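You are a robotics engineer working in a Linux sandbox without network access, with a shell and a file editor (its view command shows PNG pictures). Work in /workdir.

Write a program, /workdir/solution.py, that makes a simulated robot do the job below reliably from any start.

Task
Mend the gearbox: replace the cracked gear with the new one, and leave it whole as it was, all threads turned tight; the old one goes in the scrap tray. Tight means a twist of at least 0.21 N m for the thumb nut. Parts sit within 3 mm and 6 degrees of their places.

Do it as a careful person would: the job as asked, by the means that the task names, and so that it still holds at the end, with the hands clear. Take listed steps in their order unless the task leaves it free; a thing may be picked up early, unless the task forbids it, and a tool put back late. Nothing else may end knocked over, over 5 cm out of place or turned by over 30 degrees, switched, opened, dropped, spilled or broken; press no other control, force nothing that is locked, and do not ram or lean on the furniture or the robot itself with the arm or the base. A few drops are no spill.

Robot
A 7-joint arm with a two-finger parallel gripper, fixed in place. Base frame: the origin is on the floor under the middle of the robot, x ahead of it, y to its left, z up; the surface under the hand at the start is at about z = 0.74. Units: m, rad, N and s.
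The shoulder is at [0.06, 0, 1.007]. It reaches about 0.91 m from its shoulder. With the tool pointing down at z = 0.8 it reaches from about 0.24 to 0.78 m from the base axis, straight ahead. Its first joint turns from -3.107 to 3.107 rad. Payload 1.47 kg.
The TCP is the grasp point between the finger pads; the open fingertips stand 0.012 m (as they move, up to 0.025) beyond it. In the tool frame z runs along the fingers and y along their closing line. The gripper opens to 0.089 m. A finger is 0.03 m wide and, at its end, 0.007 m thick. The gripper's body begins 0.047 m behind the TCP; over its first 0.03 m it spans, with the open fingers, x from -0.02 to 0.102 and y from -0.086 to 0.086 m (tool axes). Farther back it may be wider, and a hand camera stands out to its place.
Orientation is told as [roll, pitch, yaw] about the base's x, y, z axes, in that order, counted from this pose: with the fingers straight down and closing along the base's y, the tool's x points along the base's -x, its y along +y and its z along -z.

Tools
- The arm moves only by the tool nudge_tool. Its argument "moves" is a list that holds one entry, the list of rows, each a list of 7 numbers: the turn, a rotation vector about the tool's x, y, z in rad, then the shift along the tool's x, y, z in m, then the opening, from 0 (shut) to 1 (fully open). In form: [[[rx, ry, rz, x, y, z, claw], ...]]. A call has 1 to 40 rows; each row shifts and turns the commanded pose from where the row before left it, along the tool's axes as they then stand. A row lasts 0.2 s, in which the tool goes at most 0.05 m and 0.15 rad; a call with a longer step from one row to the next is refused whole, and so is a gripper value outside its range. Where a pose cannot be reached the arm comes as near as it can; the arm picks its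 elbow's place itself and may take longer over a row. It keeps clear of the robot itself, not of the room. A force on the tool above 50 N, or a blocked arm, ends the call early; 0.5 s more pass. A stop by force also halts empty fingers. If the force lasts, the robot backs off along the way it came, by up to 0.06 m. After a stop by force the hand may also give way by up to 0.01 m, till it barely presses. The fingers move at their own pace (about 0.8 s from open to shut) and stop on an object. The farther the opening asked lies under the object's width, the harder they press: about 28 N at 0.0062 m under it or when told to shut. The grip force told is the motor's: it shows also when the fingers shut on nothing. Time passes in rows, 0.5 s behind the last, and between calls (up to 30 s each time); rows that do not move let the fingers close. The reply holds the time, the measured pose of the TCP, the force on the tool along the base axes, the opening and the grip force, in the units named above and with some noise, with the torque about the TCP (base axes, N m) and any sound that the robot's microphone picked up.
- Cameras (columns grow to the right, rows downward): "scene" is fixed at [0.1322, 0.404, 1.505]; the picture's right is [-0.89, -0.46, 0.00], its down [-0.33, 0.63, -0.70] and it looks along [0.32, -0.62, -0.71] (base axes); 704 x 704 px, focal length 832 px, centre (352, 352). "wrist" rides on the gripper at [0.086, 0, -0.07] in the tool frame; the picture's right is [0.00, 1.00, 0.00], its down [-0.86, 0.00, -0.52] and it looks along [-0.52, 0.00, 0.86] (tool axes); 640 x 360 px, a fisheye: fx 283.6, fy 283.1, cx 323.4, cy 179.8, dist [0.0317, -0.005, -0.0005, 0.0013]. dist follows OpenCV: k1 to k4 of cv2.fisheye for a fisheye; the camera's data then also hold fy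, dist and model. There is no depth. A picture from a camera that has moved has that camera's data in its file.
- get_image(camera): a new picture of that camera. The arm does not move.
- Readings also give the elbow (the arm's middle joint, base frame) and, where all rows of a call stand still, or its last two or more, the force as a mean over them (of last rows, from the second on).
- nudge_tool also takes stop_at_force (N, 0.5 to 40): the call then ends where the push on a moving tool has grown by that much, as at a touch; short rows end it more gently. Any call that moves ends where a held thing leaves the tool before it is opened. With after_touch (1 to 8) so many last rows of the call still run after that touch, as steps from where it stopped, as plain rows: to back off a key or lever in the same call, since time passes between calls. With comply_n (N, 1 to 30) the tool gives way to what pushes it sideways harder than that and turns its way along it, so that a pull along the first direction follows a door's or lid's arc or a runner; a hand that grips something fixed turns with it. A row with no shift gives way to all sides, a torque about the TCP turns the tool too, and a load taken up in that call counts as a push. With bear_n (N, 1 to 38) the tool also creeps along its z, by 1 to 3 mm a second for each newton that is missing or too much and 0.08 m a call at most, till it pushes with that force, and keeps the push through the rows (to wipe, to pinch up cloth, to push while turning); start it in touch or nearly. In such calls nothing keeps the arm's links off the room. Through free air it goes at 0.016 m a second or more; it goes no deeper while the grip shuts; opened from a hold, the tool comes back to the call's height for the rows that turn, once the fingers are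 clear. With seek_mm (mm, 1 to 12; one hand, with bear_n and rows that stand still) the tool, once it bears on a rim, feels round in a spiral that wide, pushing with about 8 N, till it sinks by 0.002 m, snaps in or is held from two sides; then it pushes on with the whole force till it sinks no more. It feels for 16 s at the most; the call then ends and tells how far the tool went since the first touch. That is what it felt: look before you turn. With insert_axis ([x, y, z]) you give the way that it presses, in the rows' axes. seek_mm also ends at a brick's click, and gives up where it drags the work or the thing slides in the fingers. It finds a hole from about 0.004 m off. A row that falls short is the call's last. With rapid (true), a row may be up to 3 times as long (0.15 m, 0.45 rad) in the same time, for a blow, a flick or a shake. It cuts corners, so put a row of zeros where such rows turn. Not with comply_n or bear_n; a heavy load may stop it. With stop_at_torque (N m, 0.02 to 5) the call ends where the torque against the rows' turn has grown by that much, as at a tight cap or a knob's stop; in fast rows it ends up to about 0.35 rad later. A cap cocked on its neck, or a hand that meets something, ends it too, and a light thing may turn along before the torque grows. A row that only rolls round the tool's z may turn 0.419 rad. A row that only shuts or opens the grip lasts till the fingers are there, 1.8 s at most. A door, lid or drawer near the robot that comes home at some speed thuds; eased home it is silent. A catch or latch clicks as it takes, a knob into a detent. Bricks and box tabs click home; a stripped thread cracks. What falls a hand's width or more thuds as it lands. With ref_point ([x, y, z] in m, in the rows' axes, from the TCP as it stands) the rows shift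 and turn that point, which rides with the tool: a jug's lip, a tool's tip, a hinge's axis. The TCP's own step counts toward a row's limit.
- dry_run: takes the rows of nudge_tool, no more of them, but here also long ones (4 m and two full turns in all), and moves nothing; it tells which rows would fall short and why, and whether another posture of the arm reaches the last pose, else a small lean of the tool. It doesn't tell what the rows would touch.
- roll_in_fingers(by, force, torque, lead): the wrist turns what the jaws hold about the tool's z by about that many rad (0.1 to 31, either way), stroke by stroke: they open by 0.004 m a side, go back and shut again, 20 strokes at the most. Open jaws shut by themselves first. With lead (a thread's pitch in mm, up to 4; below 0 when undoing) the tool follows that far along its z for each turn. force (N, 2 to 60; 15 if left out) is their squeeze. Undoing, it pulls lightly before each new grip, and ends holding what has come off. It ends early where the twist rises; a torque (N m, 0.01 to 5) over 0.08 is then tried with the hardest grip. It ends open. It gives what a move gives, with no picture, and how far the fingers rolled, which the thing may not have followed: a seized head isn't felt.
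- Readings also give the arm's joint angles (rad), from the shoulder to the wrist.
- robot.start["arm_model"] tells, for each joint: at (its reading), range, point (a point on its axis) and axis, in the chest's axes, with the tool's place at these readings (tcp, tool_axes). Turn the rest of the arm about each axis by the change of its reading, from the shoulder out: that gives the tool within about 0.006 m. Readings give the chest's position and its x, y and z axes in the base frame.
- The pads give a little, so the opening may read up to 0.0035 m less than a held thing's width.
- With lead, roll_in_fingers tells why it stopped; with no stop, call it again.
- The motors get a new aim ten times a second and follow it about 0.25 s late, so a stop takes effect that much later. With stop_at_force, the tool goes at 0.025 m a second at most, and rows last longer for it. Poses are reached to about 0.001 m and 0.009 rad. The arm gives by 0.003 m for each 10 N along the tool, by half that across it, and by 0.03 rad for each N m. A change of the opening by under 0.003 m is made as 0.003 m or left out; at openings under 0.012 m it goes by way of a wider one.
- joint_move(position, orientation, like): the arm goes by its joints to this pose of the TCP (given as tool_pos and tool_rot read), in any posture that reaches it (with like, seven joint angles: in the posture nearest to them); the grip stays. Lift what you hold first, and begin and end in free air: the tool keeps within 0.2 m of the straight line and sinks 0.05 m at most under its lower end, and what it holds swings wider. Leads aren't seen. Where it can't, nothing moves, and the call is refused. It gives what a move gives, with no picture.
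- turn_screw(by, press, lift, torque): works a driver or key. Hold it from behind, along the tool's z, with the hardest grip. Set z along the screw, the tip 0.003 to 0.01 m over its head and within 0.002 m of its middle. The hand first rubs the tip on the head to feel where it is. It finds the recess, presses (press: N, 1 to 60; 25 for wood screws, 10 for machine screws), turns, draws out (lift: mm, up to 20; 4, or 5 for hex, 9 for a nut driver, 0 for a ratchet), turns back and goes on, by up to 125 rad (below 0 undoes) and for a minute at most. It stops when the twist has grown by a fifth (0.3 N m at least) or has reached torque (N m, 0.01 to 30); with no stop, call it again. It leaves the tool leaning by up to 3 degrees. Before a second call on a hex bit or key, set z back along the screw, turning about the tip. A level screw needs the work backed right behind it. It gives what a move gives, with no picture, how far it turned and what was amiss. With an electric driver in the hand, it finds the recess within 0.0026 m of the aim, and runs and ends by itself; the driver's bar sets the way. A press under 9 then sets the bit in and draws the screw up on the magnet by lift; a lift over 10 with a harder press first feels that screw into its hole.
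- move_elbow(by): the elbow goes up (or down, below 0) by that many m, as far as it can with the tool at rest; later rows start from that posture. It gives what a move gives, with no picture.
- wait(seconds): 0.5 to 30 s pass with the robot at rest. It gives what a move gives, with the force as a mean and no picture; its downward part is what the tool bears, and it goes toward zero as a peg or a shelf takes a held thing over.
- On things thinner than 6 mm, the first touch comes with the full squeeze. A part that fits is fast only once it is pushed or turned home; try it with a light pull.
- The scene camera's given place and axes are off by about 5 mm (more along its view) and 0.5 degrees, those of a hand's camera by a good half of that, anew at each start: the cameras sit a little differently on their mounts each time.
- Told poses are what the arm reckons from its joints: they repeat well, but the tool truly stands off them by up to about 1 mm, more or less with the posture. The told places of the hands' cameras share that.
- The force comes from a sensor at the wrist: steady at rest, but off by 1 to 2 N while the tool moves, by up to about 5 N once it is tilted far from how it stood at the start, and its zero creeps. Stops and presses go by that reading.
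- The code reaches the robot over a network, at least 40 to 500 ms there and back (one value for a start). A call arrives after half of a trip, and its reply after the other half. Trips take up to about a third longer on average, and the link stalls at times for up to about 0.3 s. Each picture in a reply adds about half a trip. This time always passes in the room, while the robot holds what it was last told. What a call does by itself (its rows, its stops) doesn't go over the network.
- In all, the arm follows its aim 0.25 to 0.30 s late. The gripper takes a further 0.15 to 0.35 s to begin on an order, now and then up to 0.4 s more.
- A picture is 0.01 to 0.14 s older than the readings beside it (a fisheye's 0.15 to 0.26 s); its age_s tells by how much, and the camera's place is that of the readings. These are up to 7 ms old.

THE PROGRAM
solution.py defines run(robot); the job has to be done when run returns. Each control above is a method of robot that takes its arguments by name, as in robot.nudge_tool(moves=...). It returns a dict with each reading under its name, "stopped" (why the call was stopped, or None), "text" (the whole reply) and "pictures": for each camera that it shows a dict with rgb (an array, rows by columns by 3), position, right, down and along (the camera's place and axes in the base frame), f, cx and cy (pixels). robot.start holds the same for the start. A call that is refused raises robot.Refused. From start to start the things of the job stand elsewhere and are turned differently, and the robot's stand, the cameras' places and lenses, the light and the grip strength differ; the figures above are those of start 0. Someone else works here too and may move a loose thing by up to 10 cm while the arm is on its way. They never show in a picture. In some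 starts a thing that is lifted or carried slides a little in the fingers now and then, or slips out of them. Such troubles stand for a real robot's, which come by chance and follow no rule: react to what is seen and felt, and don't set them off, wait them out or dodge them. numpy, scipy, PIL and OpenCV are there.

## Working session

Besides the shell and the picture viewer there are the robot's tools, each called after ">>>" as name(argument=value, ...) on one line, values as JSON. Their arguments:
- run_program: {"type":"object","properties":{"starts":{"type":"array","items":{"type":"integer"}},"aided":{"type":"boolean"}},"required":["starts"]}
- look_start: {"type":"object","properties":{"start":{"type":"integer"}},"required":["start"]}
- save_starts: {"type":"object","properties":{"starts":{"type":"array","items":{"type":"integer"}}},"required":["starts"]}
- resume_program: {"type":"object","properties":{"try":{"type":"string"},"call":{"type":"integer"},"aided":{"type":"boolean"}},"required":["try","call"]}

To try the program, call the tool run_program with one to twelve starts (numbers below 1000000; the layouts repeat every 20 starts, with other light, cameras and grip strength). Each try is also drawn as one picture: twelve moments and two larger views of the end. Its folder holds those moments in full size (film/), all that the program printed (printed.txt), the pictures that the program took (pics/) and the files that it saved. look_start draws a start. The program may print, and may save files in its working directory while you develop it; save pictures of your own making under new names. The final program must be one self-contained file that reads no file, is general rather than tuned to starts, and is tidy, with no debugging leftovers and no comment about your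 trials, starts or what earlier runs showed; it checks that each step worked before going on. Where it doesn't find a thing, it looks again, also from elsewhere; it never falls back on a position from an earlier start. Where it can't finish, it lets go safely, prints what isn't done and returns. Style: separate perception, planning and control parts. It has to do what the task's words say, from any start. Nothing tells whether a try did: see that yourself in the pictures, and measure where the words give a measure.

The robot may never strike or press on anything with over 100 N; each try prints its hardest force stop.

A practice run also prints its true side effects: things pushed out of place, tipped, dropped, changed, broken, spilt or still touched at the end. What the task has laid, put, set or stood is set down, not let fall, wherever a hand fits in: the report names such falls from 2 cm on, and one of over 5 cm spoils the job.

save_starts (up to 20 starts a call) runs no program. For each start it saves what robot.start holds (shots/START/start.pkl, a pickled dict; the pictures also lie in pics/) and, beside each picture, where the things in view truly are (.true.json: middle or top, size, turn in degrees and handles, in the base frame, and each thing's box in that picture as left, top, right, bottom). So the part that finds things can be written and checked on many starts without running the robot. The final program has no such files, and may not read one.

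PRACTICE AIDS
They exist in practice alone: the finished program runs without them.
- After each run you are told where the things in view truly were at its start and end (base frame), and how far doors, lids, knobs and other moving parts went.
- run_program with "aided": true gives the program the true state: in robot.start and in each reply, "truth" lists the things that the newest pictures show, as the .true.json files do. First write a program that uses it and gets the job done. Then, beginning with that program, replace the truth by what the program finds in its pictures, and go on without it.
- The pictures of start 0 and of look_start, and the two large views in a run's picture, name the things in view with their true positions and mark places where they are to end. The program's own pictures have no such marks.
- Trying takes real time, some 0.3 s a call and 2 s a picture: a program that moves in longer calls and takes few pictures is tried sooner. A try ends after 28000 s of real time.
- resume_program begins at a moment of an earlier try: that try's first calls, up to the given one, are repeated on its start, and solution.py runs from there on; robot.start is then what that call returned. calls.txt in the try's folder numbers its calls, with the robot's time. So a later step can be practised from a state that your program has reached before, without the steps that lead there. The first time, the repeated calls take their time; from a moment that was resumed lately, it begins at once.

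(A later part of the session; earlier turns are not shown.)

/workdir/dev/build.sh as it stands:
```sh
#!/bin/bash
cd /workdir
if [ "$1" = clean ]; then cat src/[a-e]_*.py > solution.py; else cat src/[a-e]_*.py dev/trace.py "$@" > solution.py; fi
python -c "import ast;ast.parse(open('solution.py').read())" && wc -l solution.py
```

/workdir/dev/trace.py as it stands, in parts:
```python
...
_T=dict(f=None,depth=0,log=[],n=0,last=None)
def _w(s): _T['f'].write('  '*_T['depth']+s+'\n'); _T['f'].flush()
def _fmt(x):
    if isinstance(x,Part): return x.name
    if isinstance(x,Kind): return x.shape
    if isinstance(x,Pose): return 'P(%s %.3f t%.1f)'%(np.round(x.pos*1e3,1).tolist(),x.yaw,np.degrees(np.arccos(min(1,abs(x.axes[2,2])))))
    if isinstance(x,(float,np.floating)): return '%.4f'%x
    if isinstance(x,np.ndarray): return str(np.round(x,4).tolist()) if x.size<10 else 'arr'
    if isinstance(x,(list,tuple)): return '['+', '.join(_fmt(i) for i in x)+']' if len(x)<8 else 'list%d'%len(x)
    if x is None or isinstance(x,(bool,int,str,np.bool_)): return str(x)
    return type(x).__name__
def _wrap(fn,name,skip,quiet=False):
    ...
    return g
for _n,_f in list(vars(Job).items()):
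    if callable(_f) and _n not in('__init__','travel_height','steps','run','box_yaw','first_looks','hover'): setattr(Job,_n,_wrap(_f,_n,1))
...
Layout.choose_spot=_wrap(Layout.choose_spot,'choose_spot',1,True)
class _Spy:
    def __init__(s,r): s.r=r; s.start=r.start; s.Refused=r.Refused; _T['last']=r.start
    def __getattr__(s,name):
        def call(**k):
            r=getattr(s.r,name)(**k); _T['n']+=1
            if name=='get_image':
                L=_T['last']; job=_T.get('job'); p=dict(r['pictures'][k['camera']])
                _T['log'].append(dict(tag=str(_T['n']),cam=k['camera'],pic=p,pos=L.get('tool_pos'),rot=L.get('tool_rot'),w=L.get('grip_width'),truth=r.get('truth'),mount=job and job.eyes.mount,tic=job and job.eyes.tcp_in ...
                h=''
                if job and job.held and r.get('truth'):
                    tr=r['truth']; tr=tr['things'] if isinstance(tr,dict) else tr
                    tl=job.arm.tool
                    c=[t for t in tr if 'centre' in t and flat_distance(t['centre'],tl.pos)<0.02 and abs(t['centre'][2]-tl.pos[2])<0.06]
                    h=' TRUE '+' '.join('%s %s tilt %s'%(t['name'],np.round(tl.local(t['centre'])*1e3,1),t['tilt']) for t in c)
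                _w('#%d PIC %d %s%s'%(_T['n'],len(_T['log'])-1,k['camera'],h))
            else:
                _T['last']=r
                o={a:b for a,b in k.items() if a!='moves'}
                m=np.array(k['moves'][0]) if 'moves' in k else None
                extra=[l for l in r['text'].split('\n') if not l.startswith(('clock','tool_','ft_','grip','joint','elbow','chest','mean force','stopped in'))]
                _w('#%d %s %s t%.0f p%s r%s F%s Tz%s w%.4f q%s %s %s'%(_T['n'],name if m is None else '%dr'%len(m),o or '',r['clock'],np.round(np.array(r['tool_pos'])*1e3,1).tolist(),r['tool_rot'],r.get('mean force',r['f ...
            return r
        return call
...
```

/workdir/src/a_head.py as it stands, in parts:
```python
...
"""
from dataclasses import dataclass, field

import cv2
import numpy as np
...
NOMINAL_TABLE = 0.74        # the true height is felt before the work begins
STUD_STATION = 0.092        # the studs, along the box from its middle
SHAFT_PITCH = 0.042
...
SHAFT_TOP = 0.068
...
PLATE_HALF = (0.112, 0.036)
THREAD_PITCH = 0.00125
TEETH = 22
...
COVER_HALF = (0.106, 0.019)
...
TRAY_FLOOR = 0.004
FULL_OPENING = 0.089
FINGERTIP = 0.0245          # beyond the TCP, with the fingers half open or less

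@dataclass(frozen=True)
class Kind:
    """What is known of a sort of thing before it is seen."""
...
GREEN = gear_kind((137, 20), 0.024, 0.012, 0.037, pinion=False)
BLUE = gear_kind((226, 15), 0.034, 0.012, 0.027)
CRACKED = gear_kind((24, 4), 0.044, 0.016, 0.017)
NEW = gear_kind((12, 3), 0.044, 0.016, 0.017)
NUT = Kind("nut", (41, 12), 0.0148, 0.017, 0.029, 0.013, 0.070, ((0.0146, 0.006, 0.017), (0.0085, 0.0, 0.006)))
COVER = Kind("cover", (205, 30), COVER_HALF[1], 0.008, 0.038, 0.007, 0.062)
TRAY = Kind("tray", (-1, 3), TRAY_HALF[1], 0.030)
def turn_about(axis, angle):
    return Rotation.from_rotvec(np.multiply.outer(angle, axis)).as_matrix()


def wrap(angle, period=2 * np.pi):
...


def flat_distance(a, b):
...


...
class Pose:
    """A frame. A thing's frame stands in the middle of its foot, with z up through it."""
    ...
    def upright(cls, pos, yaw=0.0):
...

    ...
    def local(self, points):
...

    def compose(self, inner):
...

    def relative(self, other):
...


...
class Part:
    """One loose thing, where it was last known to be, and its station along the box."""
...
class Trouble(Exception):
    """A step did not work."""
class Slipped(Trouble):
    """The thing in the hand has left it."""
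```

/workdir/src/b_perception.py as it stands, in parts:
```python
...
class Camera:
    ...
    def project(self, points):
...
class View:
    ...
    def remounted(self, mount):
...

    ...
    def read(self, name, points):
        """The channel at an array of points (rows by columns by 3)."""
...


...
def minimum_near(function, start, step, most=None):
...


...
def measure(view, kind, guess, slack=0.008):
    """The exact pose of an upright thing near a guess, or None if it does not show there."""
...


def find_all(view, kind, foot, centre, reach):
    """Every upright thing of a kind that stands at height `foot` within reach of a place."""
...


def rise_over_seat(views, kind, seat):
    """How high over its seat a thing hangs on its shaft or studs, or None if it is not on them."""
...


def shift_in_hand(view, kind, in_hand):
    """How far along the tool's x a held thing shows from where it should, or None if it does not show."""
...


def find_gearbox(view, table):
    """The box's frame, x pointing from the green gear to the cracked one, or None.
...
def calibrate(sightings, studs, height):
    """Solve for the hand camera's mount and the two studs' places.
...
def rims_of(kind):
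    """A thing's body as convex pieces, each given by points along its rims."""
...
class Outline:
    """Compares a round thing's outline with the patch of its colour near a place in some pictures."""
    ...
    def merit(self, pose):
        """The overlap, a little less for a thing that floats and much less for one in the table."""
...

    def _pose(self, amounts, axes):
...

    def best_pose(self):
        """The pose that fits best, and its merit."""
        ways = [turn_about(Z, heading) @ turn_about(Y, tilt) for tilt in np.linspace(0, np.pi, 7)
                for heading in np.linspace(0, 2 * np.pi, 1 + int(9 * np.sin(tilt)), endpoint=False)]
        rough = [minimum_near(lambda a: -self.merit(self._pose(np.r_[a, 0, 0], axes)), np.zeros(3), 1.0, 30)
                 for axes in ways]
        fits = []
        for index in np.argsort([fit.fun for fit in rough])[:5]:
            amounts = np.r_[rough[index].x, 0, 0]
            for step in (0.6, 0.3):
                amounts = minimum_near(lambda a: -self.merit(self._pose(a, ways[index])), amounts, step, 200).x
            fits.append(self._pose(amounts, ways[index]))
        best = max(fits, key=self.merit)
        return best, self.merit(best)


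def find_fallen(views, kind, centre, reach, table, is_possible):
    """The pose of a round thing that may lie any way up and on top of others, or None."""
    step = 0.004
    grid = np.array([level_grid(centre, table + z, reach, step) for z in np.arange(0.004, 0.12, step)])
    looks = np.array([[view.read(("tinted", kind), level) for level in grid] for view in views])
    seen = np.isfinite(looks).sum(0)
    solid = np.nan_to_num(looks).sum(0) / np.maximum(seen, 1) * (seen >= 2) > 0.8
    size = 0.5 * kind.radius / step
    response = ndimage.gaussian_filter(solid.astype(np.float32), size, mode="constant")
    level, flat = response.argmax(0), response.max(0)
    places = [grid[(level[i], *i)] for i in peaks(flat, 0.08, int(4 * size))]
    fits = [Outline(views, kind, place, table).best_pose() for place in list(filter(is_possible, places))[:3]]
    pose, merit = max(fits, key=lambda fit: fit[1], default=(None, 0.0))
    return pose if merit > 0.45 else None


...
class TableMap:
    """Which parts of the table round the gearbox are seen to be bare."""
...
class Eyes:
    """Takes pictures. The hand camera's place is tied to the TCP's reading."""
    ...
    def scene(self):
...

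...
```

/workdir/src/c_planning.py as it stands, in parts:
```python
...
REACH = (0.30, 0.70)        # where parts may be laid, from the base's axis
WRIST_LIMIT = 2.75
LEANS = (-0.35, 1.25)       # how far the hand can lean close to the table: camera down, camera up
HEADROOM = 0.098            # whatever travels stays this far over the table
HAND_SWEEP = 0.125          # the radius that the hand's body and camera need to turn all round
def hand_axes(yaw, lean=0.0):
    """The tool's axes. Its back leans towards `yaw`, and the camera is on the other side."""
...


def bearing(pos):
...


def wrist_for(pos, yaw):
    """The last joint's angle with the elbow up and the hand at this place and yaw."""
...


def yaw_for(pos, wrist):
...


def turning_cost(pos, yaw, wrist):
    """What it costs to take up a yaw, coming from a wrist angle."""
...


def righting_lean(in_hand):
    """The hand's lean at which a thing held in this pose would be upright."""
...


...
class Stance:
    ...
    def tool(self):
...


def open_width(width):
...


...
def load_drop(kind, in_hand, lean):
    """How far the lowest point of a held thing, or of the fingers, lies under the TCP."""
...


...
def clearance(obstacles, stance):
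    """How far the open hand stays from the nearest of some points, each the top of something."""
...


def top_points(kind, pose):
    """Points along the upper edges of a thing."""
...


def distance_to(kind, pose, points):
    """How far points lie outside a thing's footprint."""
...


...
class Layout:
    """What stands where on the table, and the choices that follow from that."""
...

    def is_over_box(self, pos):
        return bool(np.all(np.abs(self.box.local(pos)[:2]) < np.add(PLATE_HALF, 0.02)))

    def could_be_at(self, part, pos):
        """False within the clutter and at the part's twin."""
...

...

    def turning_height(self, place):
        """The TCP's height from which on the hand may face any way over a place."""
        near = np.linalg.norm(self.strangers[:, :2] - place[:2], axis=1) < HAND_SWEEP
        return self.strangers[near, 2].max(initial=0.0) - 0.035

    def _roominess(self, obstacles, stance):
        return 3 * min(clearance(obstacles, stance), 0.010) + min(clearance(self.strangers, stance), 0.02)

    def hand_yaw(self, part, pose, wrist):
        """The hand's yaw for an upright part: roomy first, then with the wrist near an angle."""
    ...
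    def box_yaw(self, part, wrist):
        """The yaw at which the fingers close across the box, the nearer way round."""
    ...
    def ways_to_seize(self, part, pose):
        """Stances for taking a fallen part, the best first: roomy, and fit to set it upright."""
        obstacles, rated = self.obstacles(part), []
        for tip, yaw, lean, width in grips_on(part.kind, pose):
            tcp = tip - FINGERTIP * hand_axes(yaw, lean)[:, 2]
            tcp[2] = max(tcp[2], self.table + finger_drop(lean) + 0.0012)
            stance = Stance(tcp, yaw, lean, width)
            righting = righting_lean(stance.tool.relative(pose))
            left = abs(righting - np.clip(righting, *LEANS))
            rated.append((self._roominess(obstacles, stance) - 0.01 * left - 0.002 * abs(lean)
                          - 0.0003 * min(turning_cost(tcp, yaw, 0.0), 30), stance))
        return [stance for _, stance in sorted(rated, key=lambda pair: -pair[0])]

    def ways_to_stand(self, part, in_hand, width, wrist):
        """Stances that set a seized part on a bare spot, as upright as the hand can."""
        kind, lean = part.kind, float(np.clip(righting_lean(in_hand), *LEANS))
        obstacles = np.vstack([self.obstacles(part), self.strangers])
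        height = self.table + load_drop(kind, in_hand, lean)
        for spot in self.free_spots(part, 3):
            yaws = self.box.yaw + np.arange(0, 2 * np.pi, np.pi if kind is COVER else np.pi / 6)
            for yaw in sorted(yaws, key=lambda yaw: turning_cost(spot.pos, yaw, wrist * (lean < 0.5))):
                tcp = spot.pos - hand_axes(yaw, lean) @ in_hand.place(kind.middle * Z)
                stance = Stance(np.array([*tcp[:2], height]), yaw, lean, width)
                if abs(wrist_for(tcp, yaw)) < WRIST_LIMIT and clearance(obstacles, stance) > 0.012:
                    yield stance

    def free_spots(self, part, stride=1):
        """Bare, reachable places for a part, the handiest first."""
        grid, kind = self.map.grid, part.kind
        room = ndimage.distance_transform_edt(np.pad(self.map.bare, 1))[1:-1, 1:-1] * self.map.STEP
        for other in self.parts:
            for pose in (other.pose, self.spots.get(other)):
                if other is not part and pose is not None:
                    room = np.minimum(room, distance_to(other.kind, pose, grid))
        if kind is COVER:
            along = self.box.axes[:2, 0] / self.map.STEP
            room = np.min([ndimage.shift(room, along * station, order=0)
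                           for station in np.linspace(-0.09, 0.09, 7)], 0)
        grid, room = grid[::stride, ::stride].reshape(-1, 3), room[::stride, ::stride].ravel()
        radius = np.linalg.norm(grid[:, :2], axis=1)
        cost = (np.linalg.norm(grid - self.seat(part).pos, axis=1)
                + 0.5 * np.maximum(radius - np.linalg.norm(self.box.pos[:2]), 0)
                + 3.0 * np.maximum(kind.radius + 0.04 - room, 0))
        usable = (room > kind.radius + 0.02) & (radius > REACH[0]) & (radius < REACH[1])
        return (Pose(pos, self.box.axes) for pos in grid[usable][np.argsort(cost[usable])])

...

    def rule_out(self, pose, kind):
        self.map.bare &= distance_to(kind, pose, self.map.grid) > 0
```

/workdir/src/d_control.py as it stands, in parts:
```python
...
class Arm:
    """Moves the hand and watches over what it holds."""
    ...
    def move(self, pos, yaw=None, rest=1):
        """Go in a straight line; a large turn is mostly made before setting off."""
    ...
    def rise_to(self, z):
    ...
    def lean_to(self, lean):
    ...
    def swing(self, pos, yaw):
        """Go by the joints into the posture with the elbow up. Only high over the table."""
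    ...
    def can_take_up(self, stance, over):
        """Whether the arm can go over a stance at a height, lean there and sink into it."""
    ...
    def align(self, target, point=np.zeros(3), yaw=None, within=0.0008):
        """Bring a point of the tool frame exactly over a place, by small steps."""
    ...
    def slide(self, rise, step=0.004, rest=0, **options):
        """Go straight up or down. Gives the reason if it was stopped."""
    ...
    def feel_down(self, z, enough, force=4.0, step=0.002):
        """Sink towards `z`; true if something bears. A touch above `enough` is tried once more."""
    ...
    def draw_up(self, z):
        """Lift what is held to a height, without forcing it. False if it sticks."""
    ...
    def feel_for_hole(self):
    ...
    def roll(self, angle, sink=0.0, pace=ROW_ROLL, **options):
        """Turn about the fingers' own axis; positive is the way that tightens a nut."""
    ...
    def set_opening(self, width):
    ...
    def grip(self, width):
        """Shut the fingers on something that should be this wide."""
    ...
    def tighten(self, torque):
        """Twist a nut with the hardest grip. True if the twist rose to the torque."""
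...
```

```bash
cd /workdir; cp -r src bak/src_v2_partial; python - <<'EOF'
import re
p='src/c_planning.py'; s=open(p).read()

s=s.replace('''@dataclass(frozen=True)
class Stance:''','''def standing_lean(in_hand):
    """The nearest to the righting lean that the hand can do close to the table."""
    return float(np.clip(righting_lean(in_hand), *LEANS))


@dataclass(frozen=True)
class Stance:''')

s=s.replace('''    def is_over_box(self, pos):
        return bool(np.all(np.abs(self.box.local(pos)[:2]) < np.add(PLATE_HALF, 0.02)))

''','''    def rise_of(self, part):
        """How high a mounted part is over its seat."""
        return part.pose.pos[2] - self.seat(part).pos[2]

    def mount(self, part, rise=0.0):
        """Note that a part is on its shaft or studs."""
        part.mounted, part.pose = True, self.seat(part).compose(Pose(rise * Z))

''')

a=s.index('    def turning_height'); b=s.index('    def _roominess')
s=s[:a]+'''    def safe_height(self, start, end, radius, drop):
        """The TCP's least height between two places at which the hand may face any way.

        What hangs under the TCP has this radius and drop.
        """
        way = np.linspace(start[:2], end[:2], 15)
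        distance = np.linalg.norm(self.strangers[:, None, :2] - way, axis=-1).min(1)
        needed = self.strangers[:, 2] + np.where(distance < radius + 0.01, drop + 0.01, -0.035)
        return needed[distance < HAND_SWEEP].max(initial=0.0)

'''+s[b:]

s=s.replace('''            righting = righting_lean(stance.tool.relative(pose))
            left = abs(righting - np.clip(righting, *LEANS))
''','''            in_hand = stance.tool.relative(pose)
            left = abs(righting_lean(in_hand) - standing_lean(in_hand))
''')

a=s.index('    def ways_to_stand'); b=s.index('    def free_spots')
s=s[:a]+'''    def ways_to_stand(self, part, in_hand, width, wrist):
        """Stances that set a held part on a bare spot, as upright as the hand can.

        They leave the hand room to take the part again once the gearbox is closed.
        """
        kind, lean = part.kind, standing_lean(in_hand)
        closed = [top_points(p.kind, self.seat(p)) for p in self.parts if p.kind in (NUT, COVER)]
        obstacles = np.vstack([self.obstacles(part), self.strangers, *closed])
        height = self.table + load_drop(kind, in_hand, lean)
        yaws = self.box.yaw + np.arange(0, 2 * np.pi, np.pi if kind is COVER else np.pi / 6)
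        for spot in self.free_spots(part):
            for yaw in sorted(yaws, key=lambda yaw: turning_cost(spot, yaw, wrist if lean < 0.5 else 0.0)):
                tcp = spot - hand_axes(yaw, lean) @ in_hand.place(kind.middle * Z)
                stance = Stance(np.array([*tcp[:2], height]), yaw, lean, width)
                if abs(wrist_for(tcp, yaw)) < WRIST_LIMIT and clearance(obstacles, stance) > 0.009:
                    yield stance

'''+s[b:]

s=s.replace("    def free_spots(self, part, stride=1):","    def free_spots(self, part):")
s=s.replace("grid[::stride, ::stride].reshape(-1, 3), room[::stride, ::stride].ravel()","grid[::2, ::2].reshape(-1, 3), room[::2, ::2].ravel()")
a=s.index('        return (Pose(pos, self.box.axes) for pos'); b=s.index('    def rule_out')
s=s[:a]+'''        return grid[usable][np.argsort(cost[usable])]

    def reserve_spot(self, part):
        """Keep a place free for a part, so that others do not take the only one that suits it."""
        in_hand = Pose(part.kind.grip_height * Z, hand_axes(0.0).T)
        stance = next(self.ways_to_stand(part, in_hand, part.kind.width, 0.0), None)
        if stance is None:
            raise Trouble(f"there is no room on the table for the {part.name}")
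        self.spots[part] = stance.tool.compose(in_hand)

'''+s[b:]

s+='''

class Kit:
    """The things of the job, and what is known of their places."""

    def __init__(self):
        self.nuts = [Part("nut at the green gear", NUT, -STUD_STATION, mounted=True),
                     Part("nut at the new gear", NUT, STUD_STATION, mounted=True)]
        self.cover = Part("cover", COVER, 0.0, mounted=True)
        self.green = Part("green gear", GREEN, -SHAFT_PITCH, mounted=True)
        self.blue = Part("blue gear", BLUE, 0.0, mounted=True)
        self.cracked = Part("cracked gear", CRACKED, SHAFT_PITCH, mounted=True)
        self.new = Part("new gear", NEW, SHAFT_PITCH)
        self.tray = Part("scrap tray", TRAY)
        self.parts = [*self.nuts, self.cover, self.green, self.blue, self.cracked, self.new, self.tray]
        self.table = NOMINAL_TABLE
        self.layout = None

    def is_home(self, part):
        return part.mounted and self.layout.rise_of(part) < 0.003

    def is_in_tray(self, part):
        middle = part.pose.place(part.kind.middle * Z)
        lowest = part.pose.place(rims_of(part.kind))[..., 2].min()
        inside = -distance_to(TRAY, self.tray.pose, middle)
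        return inside > part.kind.radius - 0.008 and lowest < self.table + 0.012

    def is_settled(self, part):
        """Whether a part rests in a way that the job can go on from."""
        if part.mounted:
            return True
        if self.is_in_tray(part):
            return part is self.cracked
        return part.pose.tilt < 0.05 and abs(part.pose.pos[2] - self.table) < 0.001
'''
open(p,'w').write(s)

p='src/d_control.py'; s=open(p).read()
s+='''

class Hand:
    """Takes, carries and lays down parts, keeping them and itself clear of the rest."""

    def __init__(self, arm, kit):
        self.arm, self.kit = arm, kit
        self.part = None            # what it carries
        self.in_hand = None         # the pose of what it has gripped, in the tool frame

    # ------------------------------------------------------------ getting about

    @property
    def drop(self):
        """How far the fingers and their load may hang under the TCP."""
        if self.part is None:
            return FINGERTIP
        leans = (0.0, self.arm.lean, standing_lean(self.in_hand))
        return max(load_drop(self.part.kind, self.in_hand, lean) for lean in leans)

    @property
    def travel_height(self):
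        return self.kit.table + HEADROOM + self.drop

    def safe_height(self, start, end):
        radius = COVER_HALF[0] if self.part is self.kit.cover else 0.05
        return max(self.kit.layout.safe_height(start, end, radius, self.drop), self.travel_height)

    def rise(self):
        """Go straight up to where nothing is in the way, and stand the hand upright."""
        self.arm.rise_to(self.travel_height)
        self.arm.lean_to(0.0)

    def soar(self, place, yaw):
        """Go high over a place, or as near to it as is easy, into the arm's best posture."""
        radius = np.hypot(place[0], place[1])
        pos = np.r_[place[:2] * np.clip(radius, 0.32, 0.62) / radius, self.travel_height + 0.19]
        self.rise()
        self.arm.rise_to(pos[2])
        self.arm.swing(pos, yaw)

    def hover(self, place, yaw, extra=0.0):
        """Go over a place, to the travel height or some way above it."""
        arm = self.arm
        self.rise()
        if self.part is None and arm.is_twisted:
            self.soar(place, yaw)
        z = self.travel_height + extra
        safe = self.safe_height(arm.tool.pos, place)
        arm.rise_to(safe)
        arm.move([*place[:2], max(z, safe)], yaw)
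        if safe > z:
            arm.move([*place[:2], z])

    def take_up_first(self, stances):
        """Hover and lean over the first of some stances that the arm can do, and give it."""
        self.rise()
        for stance in islice(stances, 60):
            if abs(stance.lean) < 0.1 or self.arm.can_take_up(stance, self.travel_height):
                self.hover(stance.pos, stance.yaw)
                self.arm.lean_to(stance.lean)
                return stance
        raise Trouble("the hand cannot get there")

    # ------------------------------------------------------------ taking

    def open_for(self, part):
        self.arm.set_opening(open_width(part.kind.width))

    def sink_to(self, z, margin, step):
        """Go down through what should be free air."""
        if self.arm.feel_down(z, z + margin, 6.0, step) and self.arm.height > z + margin:
            raise Trouble("the hand met something on its way down")

    def aim_at(self, part):
        square = self.arm.yaw + wrap(part.pose.yaw - self.arm.yaw, np.pi)
        self.arm.align(part.pose.pos, yaw=square if part.kind is COVER else None)

    def come_over(self, part):
        """Bring the open fingers just above an upright part."""
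        z = part.pose.pos[2] + part.kind.height + FINGERTIP + 0.008
        if part.mounted:
            z = max(z, self.kit.table + SHAFT_TOP + FINGERTIP + 0.004)
        self.sink_to(z, 0.003, 0.005)
        self.aim_at(part)

    def close_on(self, part):
        """Sink round an upright part from just above it, and grip it."""
        arm = self.arm
        z = part.pose.pos[2] + part.kind.grip_height
        self.sink_to(z, 0.002, 0.004)
        if abs(arm.height - z) > 0.0006:
            arm.slide(z - arm.height)
        arm.grip(part.kind.width)
        flipped = abs(wrap(part.pose.yaw - arm.yaw)) > np.pi / 2
        self.in_hand = Pose(arm.tool.local(part.pose.pos) * [1, 0, 1],
                            hand_axes(0.0).T @ turn_about(Z, np.pi * flipped))

    def carry(self, part, caught_till=0.0):
        """Lift the gripped part; up to a height of its foot, it may catch on something."""
        self.part, part.mounted = part, False
        z = min(caught_till + self.drop, self.travel_height)
        if z > self.arm.height and not self.arm.draw_up(z):
            raise Trouble(f"the {part.name} sticks")
        self.rise()

    def take_off(self, part):
        """Lift a gear or the cover off the box."""
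        self.open_for(part)
        self.hover(part.pose.pos, self.kit.layout.box_yaw(part, self.arm.wrist))
        self.come_over(part)
        self.close_on(part)
        self.carry(part, self.kit.table + part.kind.post + 0.004)

    def seize(self, part):
        """Take a part that lies anyhow."""
        arm = self.arm
        stance = self.take_up_first(self.kit.layout.ways_to_seize(part, part.pose))
        arm.set_opening(open_width(stance.width))
        arm.align(stance.pos)
        self.sink_to(stance.pos[2], 0.005, 0.004)
        arm.grip(stance.width)
        self.in_hand = arm.tool.relative(part.pose)
        self.carry(part, self.kit.table + HEADROOM)

    # ------------------------------------------------------------ laying down

    def set_down(self, z):
        """Lower the TCP towards a height till the part stands. Gives how far above it that was."""
        if not self.arm.feel_down(z + 0.012, z + 0.012, 5.0, 0.005):
            self.arm.feel_down(z - 0.008, z + 0.002, 3.0)
        return self.arm.height - z

    def let_go(self):
        """Open the fingers and draw them clear."""
        arm = self.arm
        if self.part is not None:
            self.part.pose = arm.tool.compose(self.in_hand)
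        self.part = None
        arm.set_opening(open_width(max(arm.opening, GREEN.width)))
        arm.slide(0.025, 0.01)
        self.rise()

    def park(self):
        """Lay the carried part on a bare spot of the table."""
        arm, part, layout = self.arm, self.part, self.kit.layout
        for _ in range(4):
            stance = self.take_up_first(layout.ways_to_stand(part, self.in_hand, arm.opening, arm.wrist))
            early = self.set_down(stance.pos[2])
            if early < 0.012:
                self.let_go()
                part.pose = Pose.upright([*part.pose.pos[:2], self.kit.table], part.pose.yaw)
                part.astray |= early > 0.004
                layout.spots.pop(part, None)
                return
            layout.rule_out(arm.tool.compose(self.in_hand), part.kind)
        raise Trouble(f"no bare spot was found for the {part.name}")

    def recover(self):
        """Get the hand empty and clear, whatever went wrong."""
        for remedy in (self._park_load, self._ground_load, self.let_go):
            try:
                remedy()
            except Trouble as trouble:
                print(f"Trouble in recovering: {trouble}")

    def _park_load(self):
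        if self.part is not None and self.arm.held_width is not None:
            self.carry(self.part, self.kit.table + HEADROOM)
            self.park()

    def _ground_load(self):
        if self.part is not None and self.arm.held_width is not None:
            self.set_down(self.kit.table + self.drop)
'''
open(p,'w').write(s)

p='src/a_head.py'; s=open(p).read()
s=s.replace("from dataclasses import dataclass, field\n","from dataclasses import dataclass, field\nfrom itertools import islice\n")
open(p,'w').write(s)
EOF
cat > src/e_job.py <<'EOF'


# ======================================================================================
# The job
# ======================================================================================

TIGHT = 0.33                # N m, with a margin over what is asked
TRIES = 5


class Scout:
    """Moves the hand camera about to find things, and keeps the kit up to date."""

    def __init__(self, eyes, hand, kit):
        self.eyes, self.hand, self.arm, self.kit = eyes, hand, hand.arm, kit

    def three_wrists(self):
        """Wrist angles that show a thing from all round, the nearest first."""
        return np.array([2.0, 0.0, -2.0]) * (1 if self.arm.wrist > 0 else -1)

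    def overview(self, place, wrist):
        """A picture from high up, with the place near its middle."""
        yaw = yaw_for(place, wrist)
        self.hand.soar(place[:2] + 0.06 * hand_axes(yaw)[:2, 0], yaw)
        return self.eyes.wrist()

    def close_views(self, place):
        """Pictures of a place from three sides."""
        radius = np.hypot(place[0], place[1])
        place = place[:2] * np.clip(radius, *REACH) / radius
        extra = max(self.hand.safe_height(place, place) - self.hand.travel_height, 0.04)
        views = []
        self.arm.set_opening(FULL_OPENING)
        for wrist in self.three_wrists():
            self.hand.hover(place, yaw_for(place, wrist), extra)
            views.append(self.eyes.wrist())
        return views

    # ------------------------------------------------------------ the survey

    def survey(self):
        """Find the gearbox, the loose things and the bare parts of the table."""
        kit = self.kit
        box, views = self.find_box()
        box = self.calibrate_on_nuts(box, views)
        views = [view.remounted(self.eyes.mount) for view in views]
        for part in (kit.new, kit.tray):
            found = [pose for view in views for pose in find_all(view, part.kind, kit.table, box.pos, 0.42)]
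            part.pose = found[0] if found else self.search(part, box.pos)
        kit.layout = Layout(box, TableMap(views, box), kit.parts)
        for part in kit.parts:
            if part.mounted:
                kit.layout.mount(part)
        for part in (kit.cover, kit.green, kit.blue, *kit.nuts):
            kit.layout.reserve_spot(part)

    def find_box(self):
        """The gearbox's rough frame, and pictures of the table round it from three sides."""
        for view in self.first_looks():
            guess = find_gearbox(view, self.kit.table)
            if guess is None:
                continue
            views = [self.overview(guess.pos, wrist) for wrist in self.three_wrists()]
            boxes = [box for box in (find_gearbox(view, self.kit.table) for view in views)
                     if box is not None and flat_distance(box.pos, guess.pos) < 0.05]
            if boxes:
                return Pose(np.mean([box.pos for box in boxes], 0), boxes[0].axes), views
        raise Trouble("the gearbox is nowhere to be seen")

    def first_looks(self):
        yield self.eyes.scene()
        yield self.eyes.wrist()
        for way in (0.0, 0.7, -0.7):
            yield self.overview(0.5 * turn_about(Z, way)[:, 0], 2.0)

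    def calibrate_on_nuts(self, box, views):
        """Look at both nuts from all round and touch one; this fixes the box and the camera."""
        studs = box.place([[nut.station, 0, 0] for nut in self.kit.nuts])[:, :2]
        views = list(views)
        for stud, over in ((1, 0.085), (0, 0.05)):
            place = [*studs[stud], self.kit.table + NUT.seat + NUT.height + over]
            for wrist in self.three_wrists():
                self.arm.move(place, yaw_for(place, wrist))
                views.append(self.eyes.wrist())
        studs = self.solve_mount(views, studs, (0.016, 0.004))
        self.feel_height(studs[0])
        studs = self.solve_mount(views, studs, (0.008, 0.002))
        way = studs[1] - studs[0]
        return Pose.upright([*studs.mean(0), self.kit.table], np.arctan2(way[1], way[0]))

    def solve_mount(self, views, studs, slacks):
        """Correct the hand camera's mount by the pictures of the nuts. Gives the studs' places."""
        foot = self.kit.table + NUT.seat
        for slack in slacks:
            sightings = []
            for view in (view.remounted(self.eyes.mount) for view in views):
                for number, stud in enumerate(studs):
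                    nut = measure(view, NUT, Pose.upright([*stud, foot]), slack)
                    if nut is not None:
                        sightings.append((view.picture, number, view.camera.project(nut.place(NUT.height * Z))))
            if min(sum(s[1] == number for s in sightings) for number in (0, 1)) < 3:
                raise Trouble("the nuts do not show well enough")
            self.eyes.mount, studs, error = calibrate(sightings, studs, foot + NUT.height)
        if error > 1.0:
            raise Trouble("the pictures of the nuts do not agree")
        return studs

    def feel_height(self, stud):
        """Touch a nut's top with the shut fingers; the table lies a known way under it."""
        arm = self.arm
        touch = self.kit.table + NUT.seat + NUT.height + FINGERTIP
        arm.set_opening(0.0)
        arm.move([*stud, touch + 0.018])
        for force, step in ((4.0, 0.002), (2.5, 0.001)):
            if not arm.feel_down(arm.height - 0.034, -np.inf, force, step):
                raise Trouble("the fingers found no nut to touch")
            felt = arm.height
            arm.slide(0.004)
        self.kit.table += felt - touch
        self.hand.rise()

    # ------------------------------------------------------------ things that stand on the table

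    def spot(self, view, part, near, reach):
        """The part's pose on the table if this picture shows it, leaving out its twin."""
        twins = [p for p in self.kit.parts if p is not part and p.kind is part.kind]
        for pose in find_all(view, part.kind, self.kit.table, near, reach):
            if all(flat_distance(pose.pos, twin.pose.pos) > 0.015 for twin in twins):
                last = pose.yaw if part.pose is None else part.pose.yaw
                return Pose.upright(pose.pos, last + wrap(pose.yaw - last, np.pi))
        return None

    def places_round(self, near):
        """Places to look at from above when a thing is not where it was, each with a wrist angle."""
        for shift, wrist in (((0, 0), -1.6), ((0, 0), 1.6), ((0, 0.2), -1.6), ((0, -0.2), 1.6), ((-0.1, 0), 0.0)):
            yield near[:2] + turn_about(Z, bearing(near))[:2, :2] @ shift, wrist

    def search(self, part, near):
        """Look for a part from above and from several sides."""
        for place, wrist in self.places_round(near):
            pose = self.spot(self.overview(place, wrist), part, near, 0.45)
            if pose is not None:
                return pose
        raise Trouble(f"the {part.name} is nowhere to be seen")

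    def sight(self, part, within=0.006):
        """Bring the part's pose up to date. True if it still stands where it was thought to."""
        view, before = self.eyes.wrist(), part.pose
        found = measure(view, part.kind, before, 0.005) or self.spot(view, part, before.pos, 0.16)
        part.pose = found or self.search(part, before.pos)
        return (found is not None and flat_distance(found.pos, before.pos) < within
                and abs(wrap(found.yaw - before.yaw)) < 16 * within)

    # ------------------------------------------------------------ things that may lie anyhow

    def spot_fallen(self, views, part, near, reach):
        layout = self.kit.layout
        if part.kind is COVER:
            return next(filter(None, (self.spot(view, part, near, reach) for view in views)), None)
        return find_fallen(views, part.kind, near, reach, layout.table, lambda pos: layout.could_be_at(part, pos))

    def search_fallen(self, part, near):
        for place, _ in self.places_round(near):
            views = [self.overview(place, wrist) for wrist in self.three_wrists()]
            pose = self.spot_fallen(views, part, place, 0.3)
            if pose is not None:
                return pose
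        raise Trouble(f"the {part.name} is nowhere to be seen")

    def locate(self, part):
        """Find a part that may be anywhere and any way up, also back on its shaft or studs."""
        layout = self.kit.layout
        for _ in range(4):
            near, seat = part.pose.pos, layout.seat(part)
            views = self.close_views(near)
            rise = rise_over_seat(views, part.kind, seat) if flat_distance(near, seat.pos) < 0.06 else None
            if rise is not None:
                layout.mount(part, rise)
                return
            found = self.spot_fallen(views, part, near, 0.13)
            part.mounted, part.pose = False, found or self.search_fallen(part, near)
            if found is not None and flat_distance(found.pos, near) < 0.035:
                return
        raise Trouble(f"the {part.name} could not be pinned down")

    # ------------------------------------------------------------ checks

    def check_hold(self):
        """Measure where the carried part sits between the fingers; trouble if it has slid."""
        hand = self.hand
        shift = shift_in_hand(self.eyes.wrist(), hand.part.kind, hand.in_hand) or 0.0
        if abs(shift) > 0.0015:
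            raise Slipped(f"the {hand.part.name} has slid in the fingers")
        hand.in_hand = Pose(hand.in_hand.pos + shift / 2 * X, hand.in_hand.axes)

    def shows_home(self, part):
        """Whether one picture shows a part fully down in its place."""
        rise = rise_over_seat([self.eyes.wrist()], part.kind, self.kit.layout.seat(part))
        return rise is not None and rise < 0.003

    def check_home(self, part):
        """Make sure that a part which has been let go is fully down in its place."""
        self.kit.layout.mount(part)
        if not self.shows_home(part):
            self.locate(part)
        if not self.kit.is_home(part):
            raise Trouble(f"the {part.name} is not down in its place")

    def check_scrapped(self, gear):
        tray = self.kit.tray
        self.hand.open_for(gear)
        self.hand.hover(tray.pose.pos, self.kit.layout.hand_yaw(gear, tray.pose, self.arm.wrist), 0.07)
        self.sight(tray)
        seen = measure(self.eyes.wrist(), gear.kind, Pose.upright([*gear.pose.pos[:2], self.kit.table + TRAY_FLOOR]))
        if seen is None:
            self.locate(gear)
        else:
            gear.pose = seen
        if not self.kit.is_in_tray(gear):
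            raise Trouble(f"the {gear.name} is not in the tray")


class Job:
    """The steps of the repair, each tried till it has been seen or felt to work."""

    def __init__(self, robot):
        self.kit = Kit()
        self.arm = Arm(robot)
        self.hand = Hand(self.arm, self.kit)
        self.scout = Scout(Eyes(robot, self.arm), self.hand, self.kit)

    @property
    def layout(self):
        return self.kit.layout

    def steps(self):
        """The whole job: what each step is called, its method, and the parts it is given."""
        kit = self.kit
        yield "survey the table", self.scout.survey, ()
        for part in (*kit.nuts, kit.cover, kit.green, kit.blue):
            yield f"take off the {part.name}", self.lay_aside, (part,)
        yield "put the cracked gear in the tray", self.scrap, (kit.cracked,)
        for gear in (kit.new, kit.blue, kit.green):
            yield f"fit the {gear.name}", self.fit_gear, (gear,)
        yield "fit the cover", self.fit_cover, (kit.cover,)
        for nut in kit.nuts:
            yield f"screw on the {nut.name}", self.fit_nut, (nut,)
        yield "see that the cracked gear is still in the tray", self.scrap, (kit.cracked,)

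    def run(self):
        steps = list(self.steps())
        while steps and self.attempt(*steps[0]):
            steps.pop(0)
        print("Not done: " + "; ".join(name for name, _, _ in steps) if steps else "The gearbox is mended.")

    def attempt(self, name, method, parts):
        tries = TRIES
        while tries > 0:
            try:
                for part in parts:
                    self.retrieve(part)
                method(*parts)
                return True
            except Trouble as trouble:
                print(f"Trouble at '{name}': {trouble}")
                tries -= 0.4 if isinstance(trouble, Slipped) else 1
                self.hand.recover()
                for part in parts:
                    part.astray = True
        return False

    # ------------------------------------------------------------ loose parts

    def retrieve(self, part):
        """If a part has gone astray, find it, and stand it on the table unless it rests well."""
        for _ in range(6):
            if not part.astray:
                return
            self.scout.locate(part)
            part.astray = not self.kit.is_settled(part)
            if part.astray:
                self.hand.seize(part)
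                self.hand.park()
        raise Trouble(f"the {part.name} cannot be set upright")

    def pick_up(self, part, wrist):
        """Take a part from the table, following it if it has been moved."""
        hand = self.hand
        hand.open_for(part)
        for _ in range(6):
            hand.hover(part.pose.pos, self.layout.hand_yaw(part, part.pose, wrist))
            if not self.scout.sight(part):
                continue
            hand.come_over(part)
            if self.scout.sight(part):
                hand.aim_at(part)
                hand.close_on(part)
                hand.carry(part)
                return
        raise Trouble(f"the {part.name} could not be pinned down")

    def dismount(self, part):
        if part.kind is NUT:
            self.unscrew(part)
        else:
            self.hand.take_off(part)

    def lay_aside(self, part):
        """Take a part off the box, if it is on it, and stand it on the table."""
        if part.mounted:
            self.dismount(part)
            self.hand.park()
            if not part.astray:
                self.scout.sight(part)
            self.retrieve(part)

    def scrap(self, gear):
        if gear.mounted:
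            self.dismount(gear)
        elif not self.kit.is_in_tray(gear):
            self.pick_up(gear, self.arm.wrist)
        if self.hand.part is gear:
            self.lay_in_tray(gear)
        self.scout.check_scrapped(gear)

    def lay_in_tray(self, gear):
        hand, tray = self.hand, self.kit.tray
        for _ in range(5):
            yaw = self.layout.hand_yaw(gear, tray.pose, self.arm.wrist)
            hand.hover(tray.pose.pos - 0.04 * hand_axes(yaw)[:, 0], yaw, 0.03)
            if not self.scout.sight(tray, 0.02):
                continue
            hand.hover(tray.pose.pos, yaw)
            if hand.set_down(self.kit.table + TRAY_FLOOR + hand.drop) < 0.015:
                hand.let_go()
                return
        raise Trouble("the tray could not be pinned down")

    # ------------------------------------------------------------ putting together

    def offer(self, part, yaw):
        """Hold the carried part exactly over its shaft or studs. Gives the TCP's height when home."""
        arm, hand, seat = self.arm, self.hand, self.layout.seat(part)
        hand.hover(seat.pos, yaw)
        self.scout.check_hold()
        arm.move([*seat.pos[:2], self.kit.table + part.kind.post + 0.006 + hand.in_hand.pos[2]])
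        arm.align(seat.pos, hand.in_hand.pos, yaw if part.kind is COVER else None, 0.0005)
        return seat.pos[2] + hand.in_hand.pos[2]

    def fit_gear(self, gear):
        if self.kit.is_home(gear):
            return
        self.lay_aside(gear)
        self.pick_up(gear, self.arm.wrist)
        self.lower_gear(gear, self.offer(gear, self.layout.box_yaw(gear, self.arm.wrist)))
        self.hand.let_go()
        self.scout.check_home(gear)

    def lower_gear(self, gear, home):
        """Feel a gear onto its shaft, and turn it a little whenever its teeth land on others."""
        arm = self.arm
        for _ in range(10):
            arm.feel_down(home - 0.004, home + 0.002)
            rise = arm.height - home
            if rise < 0.002 or rise < 0.009 and self.scout.shows_home(gear):
                return
            if rise > SHAFT_TOP - gear.kind.seat - 0.004:
                self.scout.check_hold()
                arm.feel_for_hole()
            else:
                arm.slide(0.003)
                arm.roll(0.3 * 2 * np.pi / TEETH)
        raise Trouble(f"the {gear.name} does not go home")

    def fit_cover(self, cover):
        if self.kit.is_home(cover):
            return
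        arm, hand, seat = self.arm, self.hand, self.layout.seat(cover)
        self.lay_aside(cover)
        self.pick_up(cover, arm.wrist)
        yaw = seat.yaw + np.pi * (hand.in_hand.axes[0, 0] > 0)
        home = self.offer(cover, yaw)
        for along in (0, 0.0012, -0.0012, 0.0024, -0.0024):
            arm.align(seat.place(along * X), hand.in_hand.pos, yaw)
            arm.feel_down(home - 0.004, home + 0.002)
            if arm.height < home + 0.002:
                hand.let_go()
                self.scout.check_home(cover)
                return
            arm.slide(0.003)
        raise Trouble("the cover does not go home")

    # ------------------------------------------------------------ the threads

    def comes_away(self, unloaded):
        """Pull lightly on the gripped nut. If the thread still holds it, ease off again."""
        self.arm.slide(0.0025, rest=3)
        if self.arm.lift_force < unloaded - 3.0:
            self.arm.slide(-0.0025)
            return False
        return not self.arm.slide(0.008, 0.002, stop_at_force=8)

    def face_nut(self, nut, wrist):
        """Hover over a stud with the wrist wound up. Gives the force reading in free air."""
        stud = self.layout.seat(nut).pos
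        self.hand.hover(stud, yaw_for(stud, wrist))
        self.arm.roll(wrist - self.arm.wrist, rest=2)
        return self.arm.lift_force

    def rewind(self, nut, wrist):
        """Open round the nut and turn the hand back for the next stroke."""
        arm = self.arm
        self.hand.open_for(nut)
        arm.roll(wrist - arm.wrist, sink=arm.height - nut.pose.pos[2] - NUT.grip_height, rest=2)
        arm.align(nut.pose.pos, FINGERTIP / 2 * Z)

    def stroke(self, nut, wrist, **options):
        """Turn the gripped nut till the wrist is at an angle. Gives the reason if it was stopped."""
        arm, before = self.arm, self.arm.wrist
        lead = THREAD_PITCH / (2 * np.pi)
        stopped = arm.roll(wrist - before, sink=(wrist - before) * lead, **options)
        self.layout.mount(nut, np.clip(self.layout.rise_of(nut) - (arm.wrist - before) * lead, 0.0, 0.0085))
        return stopped

    def unscrew(self, nut):
        self.hand.open_for(nut)
        unloaded = self.face_nut(nut, WRIST_LIMIT)
        self.hand.come_over(nut)
        for _ in range(12):
            self.hand.close_on(nut)
            self.stroke(nut, -WRIST_LIMIT)
            if self.layout.rise_of(nut) > 0.005 and self.comes_away(unloaded):
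                self.hand.carry(nut)
                return
            self.rewind(nut, WRIST_LIMIT)
        raise Trouble(f"the {nut.name} does not come off")

    def start_thread(self, nut):
        """Set the nut on its stud and turn it till the thread holds it."""
        arm = self.arm
        self.lay_aside(nut)
        self.pick_up(nut, -WRIST_LIMIT)
        for _ in range(3):
            unloaded = self.face_nut(nut, -WRIST_LIMIT)
            home = self.offer(nut, arm.yaw)
            arm.feel_down(home + 0.003, home + 0.009)
            if arm.height > home + 0.0105:
                arm.feel_for_hole()
            arm.roll(WRIST_LIMIT - arm.wrist, pace=0.3, bear_n=4, stop_at_torque=0.15)
            rise = min(arm.height - home, 0.007)
            if not self.comes_away(unloaded):
                self.hand.part = None
                self.layout.mount(nut, rise)
                return
        raise Trouble(f"the thread of the {nut.name} does not catch")

    def fit_nut(self, nut):
        arm, hand = self.arm, self.hand
        if nut.mounted and self.layout.rise_of(nut) < 0.006:
            hand.open_for(nut)
            self.face_nut(nut, -WRIST_LIMIT)
            hand.come_over(nut)
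        else:
            self.start_thread(nut)
        for _ in range(12):
            self.rewind(nut, -WRIST_LIMIT)
            arm.grip(NUT.width)
            pace = 0.4 if self.layout.rise_of(nut) > 0.0025 else 0.25
            if self.stroke(nut, WRIST_LIMIT, pace=pace, stop_at_torque=0.12):
                break
        self.layout.mount(nut)
        self.rewind(nut, -0.5)
        if not any(arm.tighten(TIGHT) for _ in range(4)):
            raise Trouble(f"the {nut.name} does not get tight")
        hand.let_go()
        self.scout.check_home(nut)


def run(robot):
    Job(robot).run()
EOF
python - <<'EOF'
p='/workdir/dev/trace.py'; s=open(p).read()
a=s.index("for _n,_f in list(vars(Job)"); b=s.index("class _Spy")
s=s[:a]+'''for _c in (Job,Scout,Hand):
  for _n,_f in list(vars(_c).items()):
    if callable(_f) and _n not in('__init__','steps','run','first_looks','hover','rise','safe_height','three_wrists','places_round','open_for','sink_to','aim_at','_park_load','_ground_load'): setattr(_c,_n,_wrap(_f,_n,1))
for _n in ('fit_pose','calibrate','find_gearbox','rise_over_seat','shift_in_hand','find_fallen'): globals()[_n]=_wrap(globals()[_n],_n,{'calibrate':3,'rise_over_seat':1,'shift_in_hand':1,'find_fallen':1}.get(_n,2),True)
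Outline.best_pose=_wrap(Outline.best_pose,'best_pose',1,True)
'''+s[b:]
s=s.replace("    if isinstance(x,Kind): return x.shape\n","    if isinstance(x,Kind): return x.shape\n    if isinstance(x,Stance): return 'S(%s y%.2f l%.2f w%.3f)'%(np.round(x.pos*1e3,1).tolist(),x.yaw,x.lean,x.width)\n")
s=s.replace("np.degrees(np.arccos(min(1,abs(x.axes[2,2]))))","np.degrees(x.tilt)")
s=s.replace("mount=job and job.eyes.mount,tic=job and job.eyes.tcp_in_camera,table=job and job.table,held=job and job.held and job.held.name,in_hand=job and job.in_hand and (job.in_hand.pos,job.in_hand.axes)","mount=job and job.scout.eyes.mount,tic=job and job.scout.eyes.tcp_in_camera,table=job and job.kit.table,held=job and job.hand.part and job.hand.part.name,in_hand=job and job.hand.in_hand and (job.hand.in_hand.pos,job.hand.in_hand.axes),box=job and job.layout and (job.layout.box.pos,job.layout.box.yaw)")
s=s.replace("if job and job.held and r.get('truth')","if job and job.hand.part and r.get('truth')")
s=s.replace("            else:\n                _T['last']=r\n","            elif name=='dry_run':\n                _w('#%d dry_run %r'%(_T['n'],str(r.get('would fall short'))[:100]))\n            else:\n                _T['last']=r\n")
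s=s.replace("            r=getattr(s.r,name)(**k); _T['n']+=1\n","            r=_T.get('inject',lambda f,n,k:f(**k))(getattr(s.r,name),name,k); _T['n']+=1\n")
open(p,'w').write(s)
EOF
grep -n "would fall short" -r runs/014_start7/printed.txt runs/013_start7/printed.txt 2>/dev/null | head -5; cat dev/e10.py | head -40; dev/build.sh
```

```text
runs/014_start7/printed.txt:20:0.36 [(0, np.float64(0.88), 'every row is in reach'), (45, np.float64(0.88), 'every row is in reach'), (90, np.float64(0.88), 'every row is in reach'), (135, np.float64(0.88), 'every row is in reach'), (180, np.float64(0.88), 'would fall short: row 2, 3 (row 2: joint 4 at its end (1 is at the sho'), (225, np.float64(0.88), 'every row is in reach'), (270, np.float64(0.88), 'every row is in reach'), (315, np.float64(0.88), 'every row is in reach')]
runs/014_start7/printed.txt:22:0.55 [(0, 'would fall short: row 2,'), (45, 'every row is in reach'), (90, 'every row is in reach'), (135, 'every row is in reach'), (180, 'every row is in reach'), (225, 'every row is in reach'), (270, 'every row is in reach'), (315, 'every row is in reach')]
runs/014_start7/printed.txt:23:0.65 [(0, 'would fall short: row 2,'), (45, 'would fall short: row 2,'), (90, 'every row is in reach'), (135, 'every row is in reach'), (180, 'every row is in reach'), (225, 'every row is in reach'), (270, 'every row is in reach'), (315, 'would fall short: row 2,')]
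runs/014_start7/printed.txt:24:dict_keys(['stopped', 'text', 'would fall short', 'truth', 'pictures']) would fall short: row 2, 3 (row 2: the arm is stretched; short by 0.0 m and 0.454 rad; no clear posture reaches the last pose from here; it does with the tool turned by [-0.14, -0.384, -0.332] rad about the base axes)

def run(robot):
    arm=Arm(robot)
    def show(t): r=arm.reading; print(t,'t%.1f'%r['clock'],np.round(r['tool_pos'],4),r['tool_rot'],np.round(r['joint angles'],1),r['elbow'],r['stopped'] or '')
    show('start')
    arm.move([0.5,-0.2,1.0]); show('moved')
    arm.roll(-5.0,rest=1); show('rolled')
    arm.reading=robot.move_elbow(by=0.3); show('elbow'); print(arm.reading['text'][-300:])
    arm.roll(5.0,rest=1); show('rolled')
    arm.reading=robot.move_elbow(by=0.3); show('elbow')
    arm.roll(-2.5,rest=1); show('rolled')
    arm.move([0.4,0.1,0.95]); show('moved')
    arm.reading=robot.move_elbow(by=0.3); show('elbow')
    q=arm.reading['joint angles']; b=bearing(arm.tool.pos)
    arm.reading=robot.joint_move(position=arm.reading['tool_pos'],orientation=arm.reading['tool_rot'],like=[b,0.3,0,2.0,0,0.9,q[6]]); show('jm')
    arm.reading=robot.joint_move(position=[0.45,-0.1,0.95],orientation=[0,0,2.0],like=[-0.2,0.3,0,2.0,0,0.9,0]); show('jm')
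    for rad in (0.36,0.45,0.55,0.65):
        arm.move([rad,0,0.92],np.pi)
        out=[]
        for lean in range(0,360,45):
            # hand's back leans toward heading `lean` by 62 degrees, camera on top
            h=turn_about(Z,np.radians(lean))[:,0]; c=np.cross(Z,h)
            yaw=np.radians(lean)
            turn=wrap(yaw-arm.yaw)
            A0=arm.tool.axes; A1=hand_axes(yaw); A2=turn_about(c,np.radians(62))@A1
            rows=[[0,0,-turn,0,0,0,1.0],[*Rotation.from_matrix(A1.T@A2).as_rotvec(),0,0,0,1.0],[0,0,0,*(A2.T@[0,0,-0.15]),1.0]]
            r=robot.dry_run(moves=[rows])
            out.append((lean,round(A2[2,0],2),r['text'][:70]))
        print(rad,out if rad==0.36 else [(o[0],o[2][:24]) for o in out]); 
    print(r.keys(), r['text'])
1838 solution.py
```

```bash
cd /workdir; python - <<'EOF'
p='src/b_perception.py'; s=open(p).read()
old=s[s.index("    def best_pose(self):"):s.index("def find_fallen")]
new='''    def _standing(self, near):
        """The best pose upright on the table."""
        def pose(amounts):
            return Pose.upright([*(near[:2] + 0.003 * amounts), self.table])
        return pose(minimum_near(lambda a: -self.merit(pose(a)), np.zeros(2), 1.0, 60).x)

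    def best_pose(self):
        """The pose that fits best, and its merit. In doubt, the thing stands on the table."""
        ways = [turn_about(Z, heading) @ turn_about(Y, tilt) for tilt in np.linspace(0, np.pi, 7)
                for heading in np.linspace(0, 2 * np.pi, 1 + int(9 * np.sin(tilt)), endpoint=False)]
        rough = [minimum_near(lambda a: -self.merit(self._pose(np.r_[a, 0, 0], axes)), np.zeros(3), 1.0, 30)
                 for axes in ways]
        fits = []
        for index in np.argsort([fit.fun for fit in rough])[:5]:
            amounts = np.r_[rough[index].x, 0, 0]
            for step in (0.6, 0.3):
                amounts = minimum_near(lambda a: -self.merit(self._pose(a, ways[index])), amounts, step, 200).x
            fits.append(self._pose(amounts, ways[index]))
        best = max(fits, key=self.merit)
        standing = self._standing(best.place(self.kind.middle * Z))
        if best.tilt < 0.4 and self.merit(standing) > self.merit(best) - 0.04:
            best = standing
        return best, self.merit(best)


'''
s=s.replace(old,new); open(p,'w').write(s)
EOF
dev/build.sh
```

```text
1847 solution.py
```

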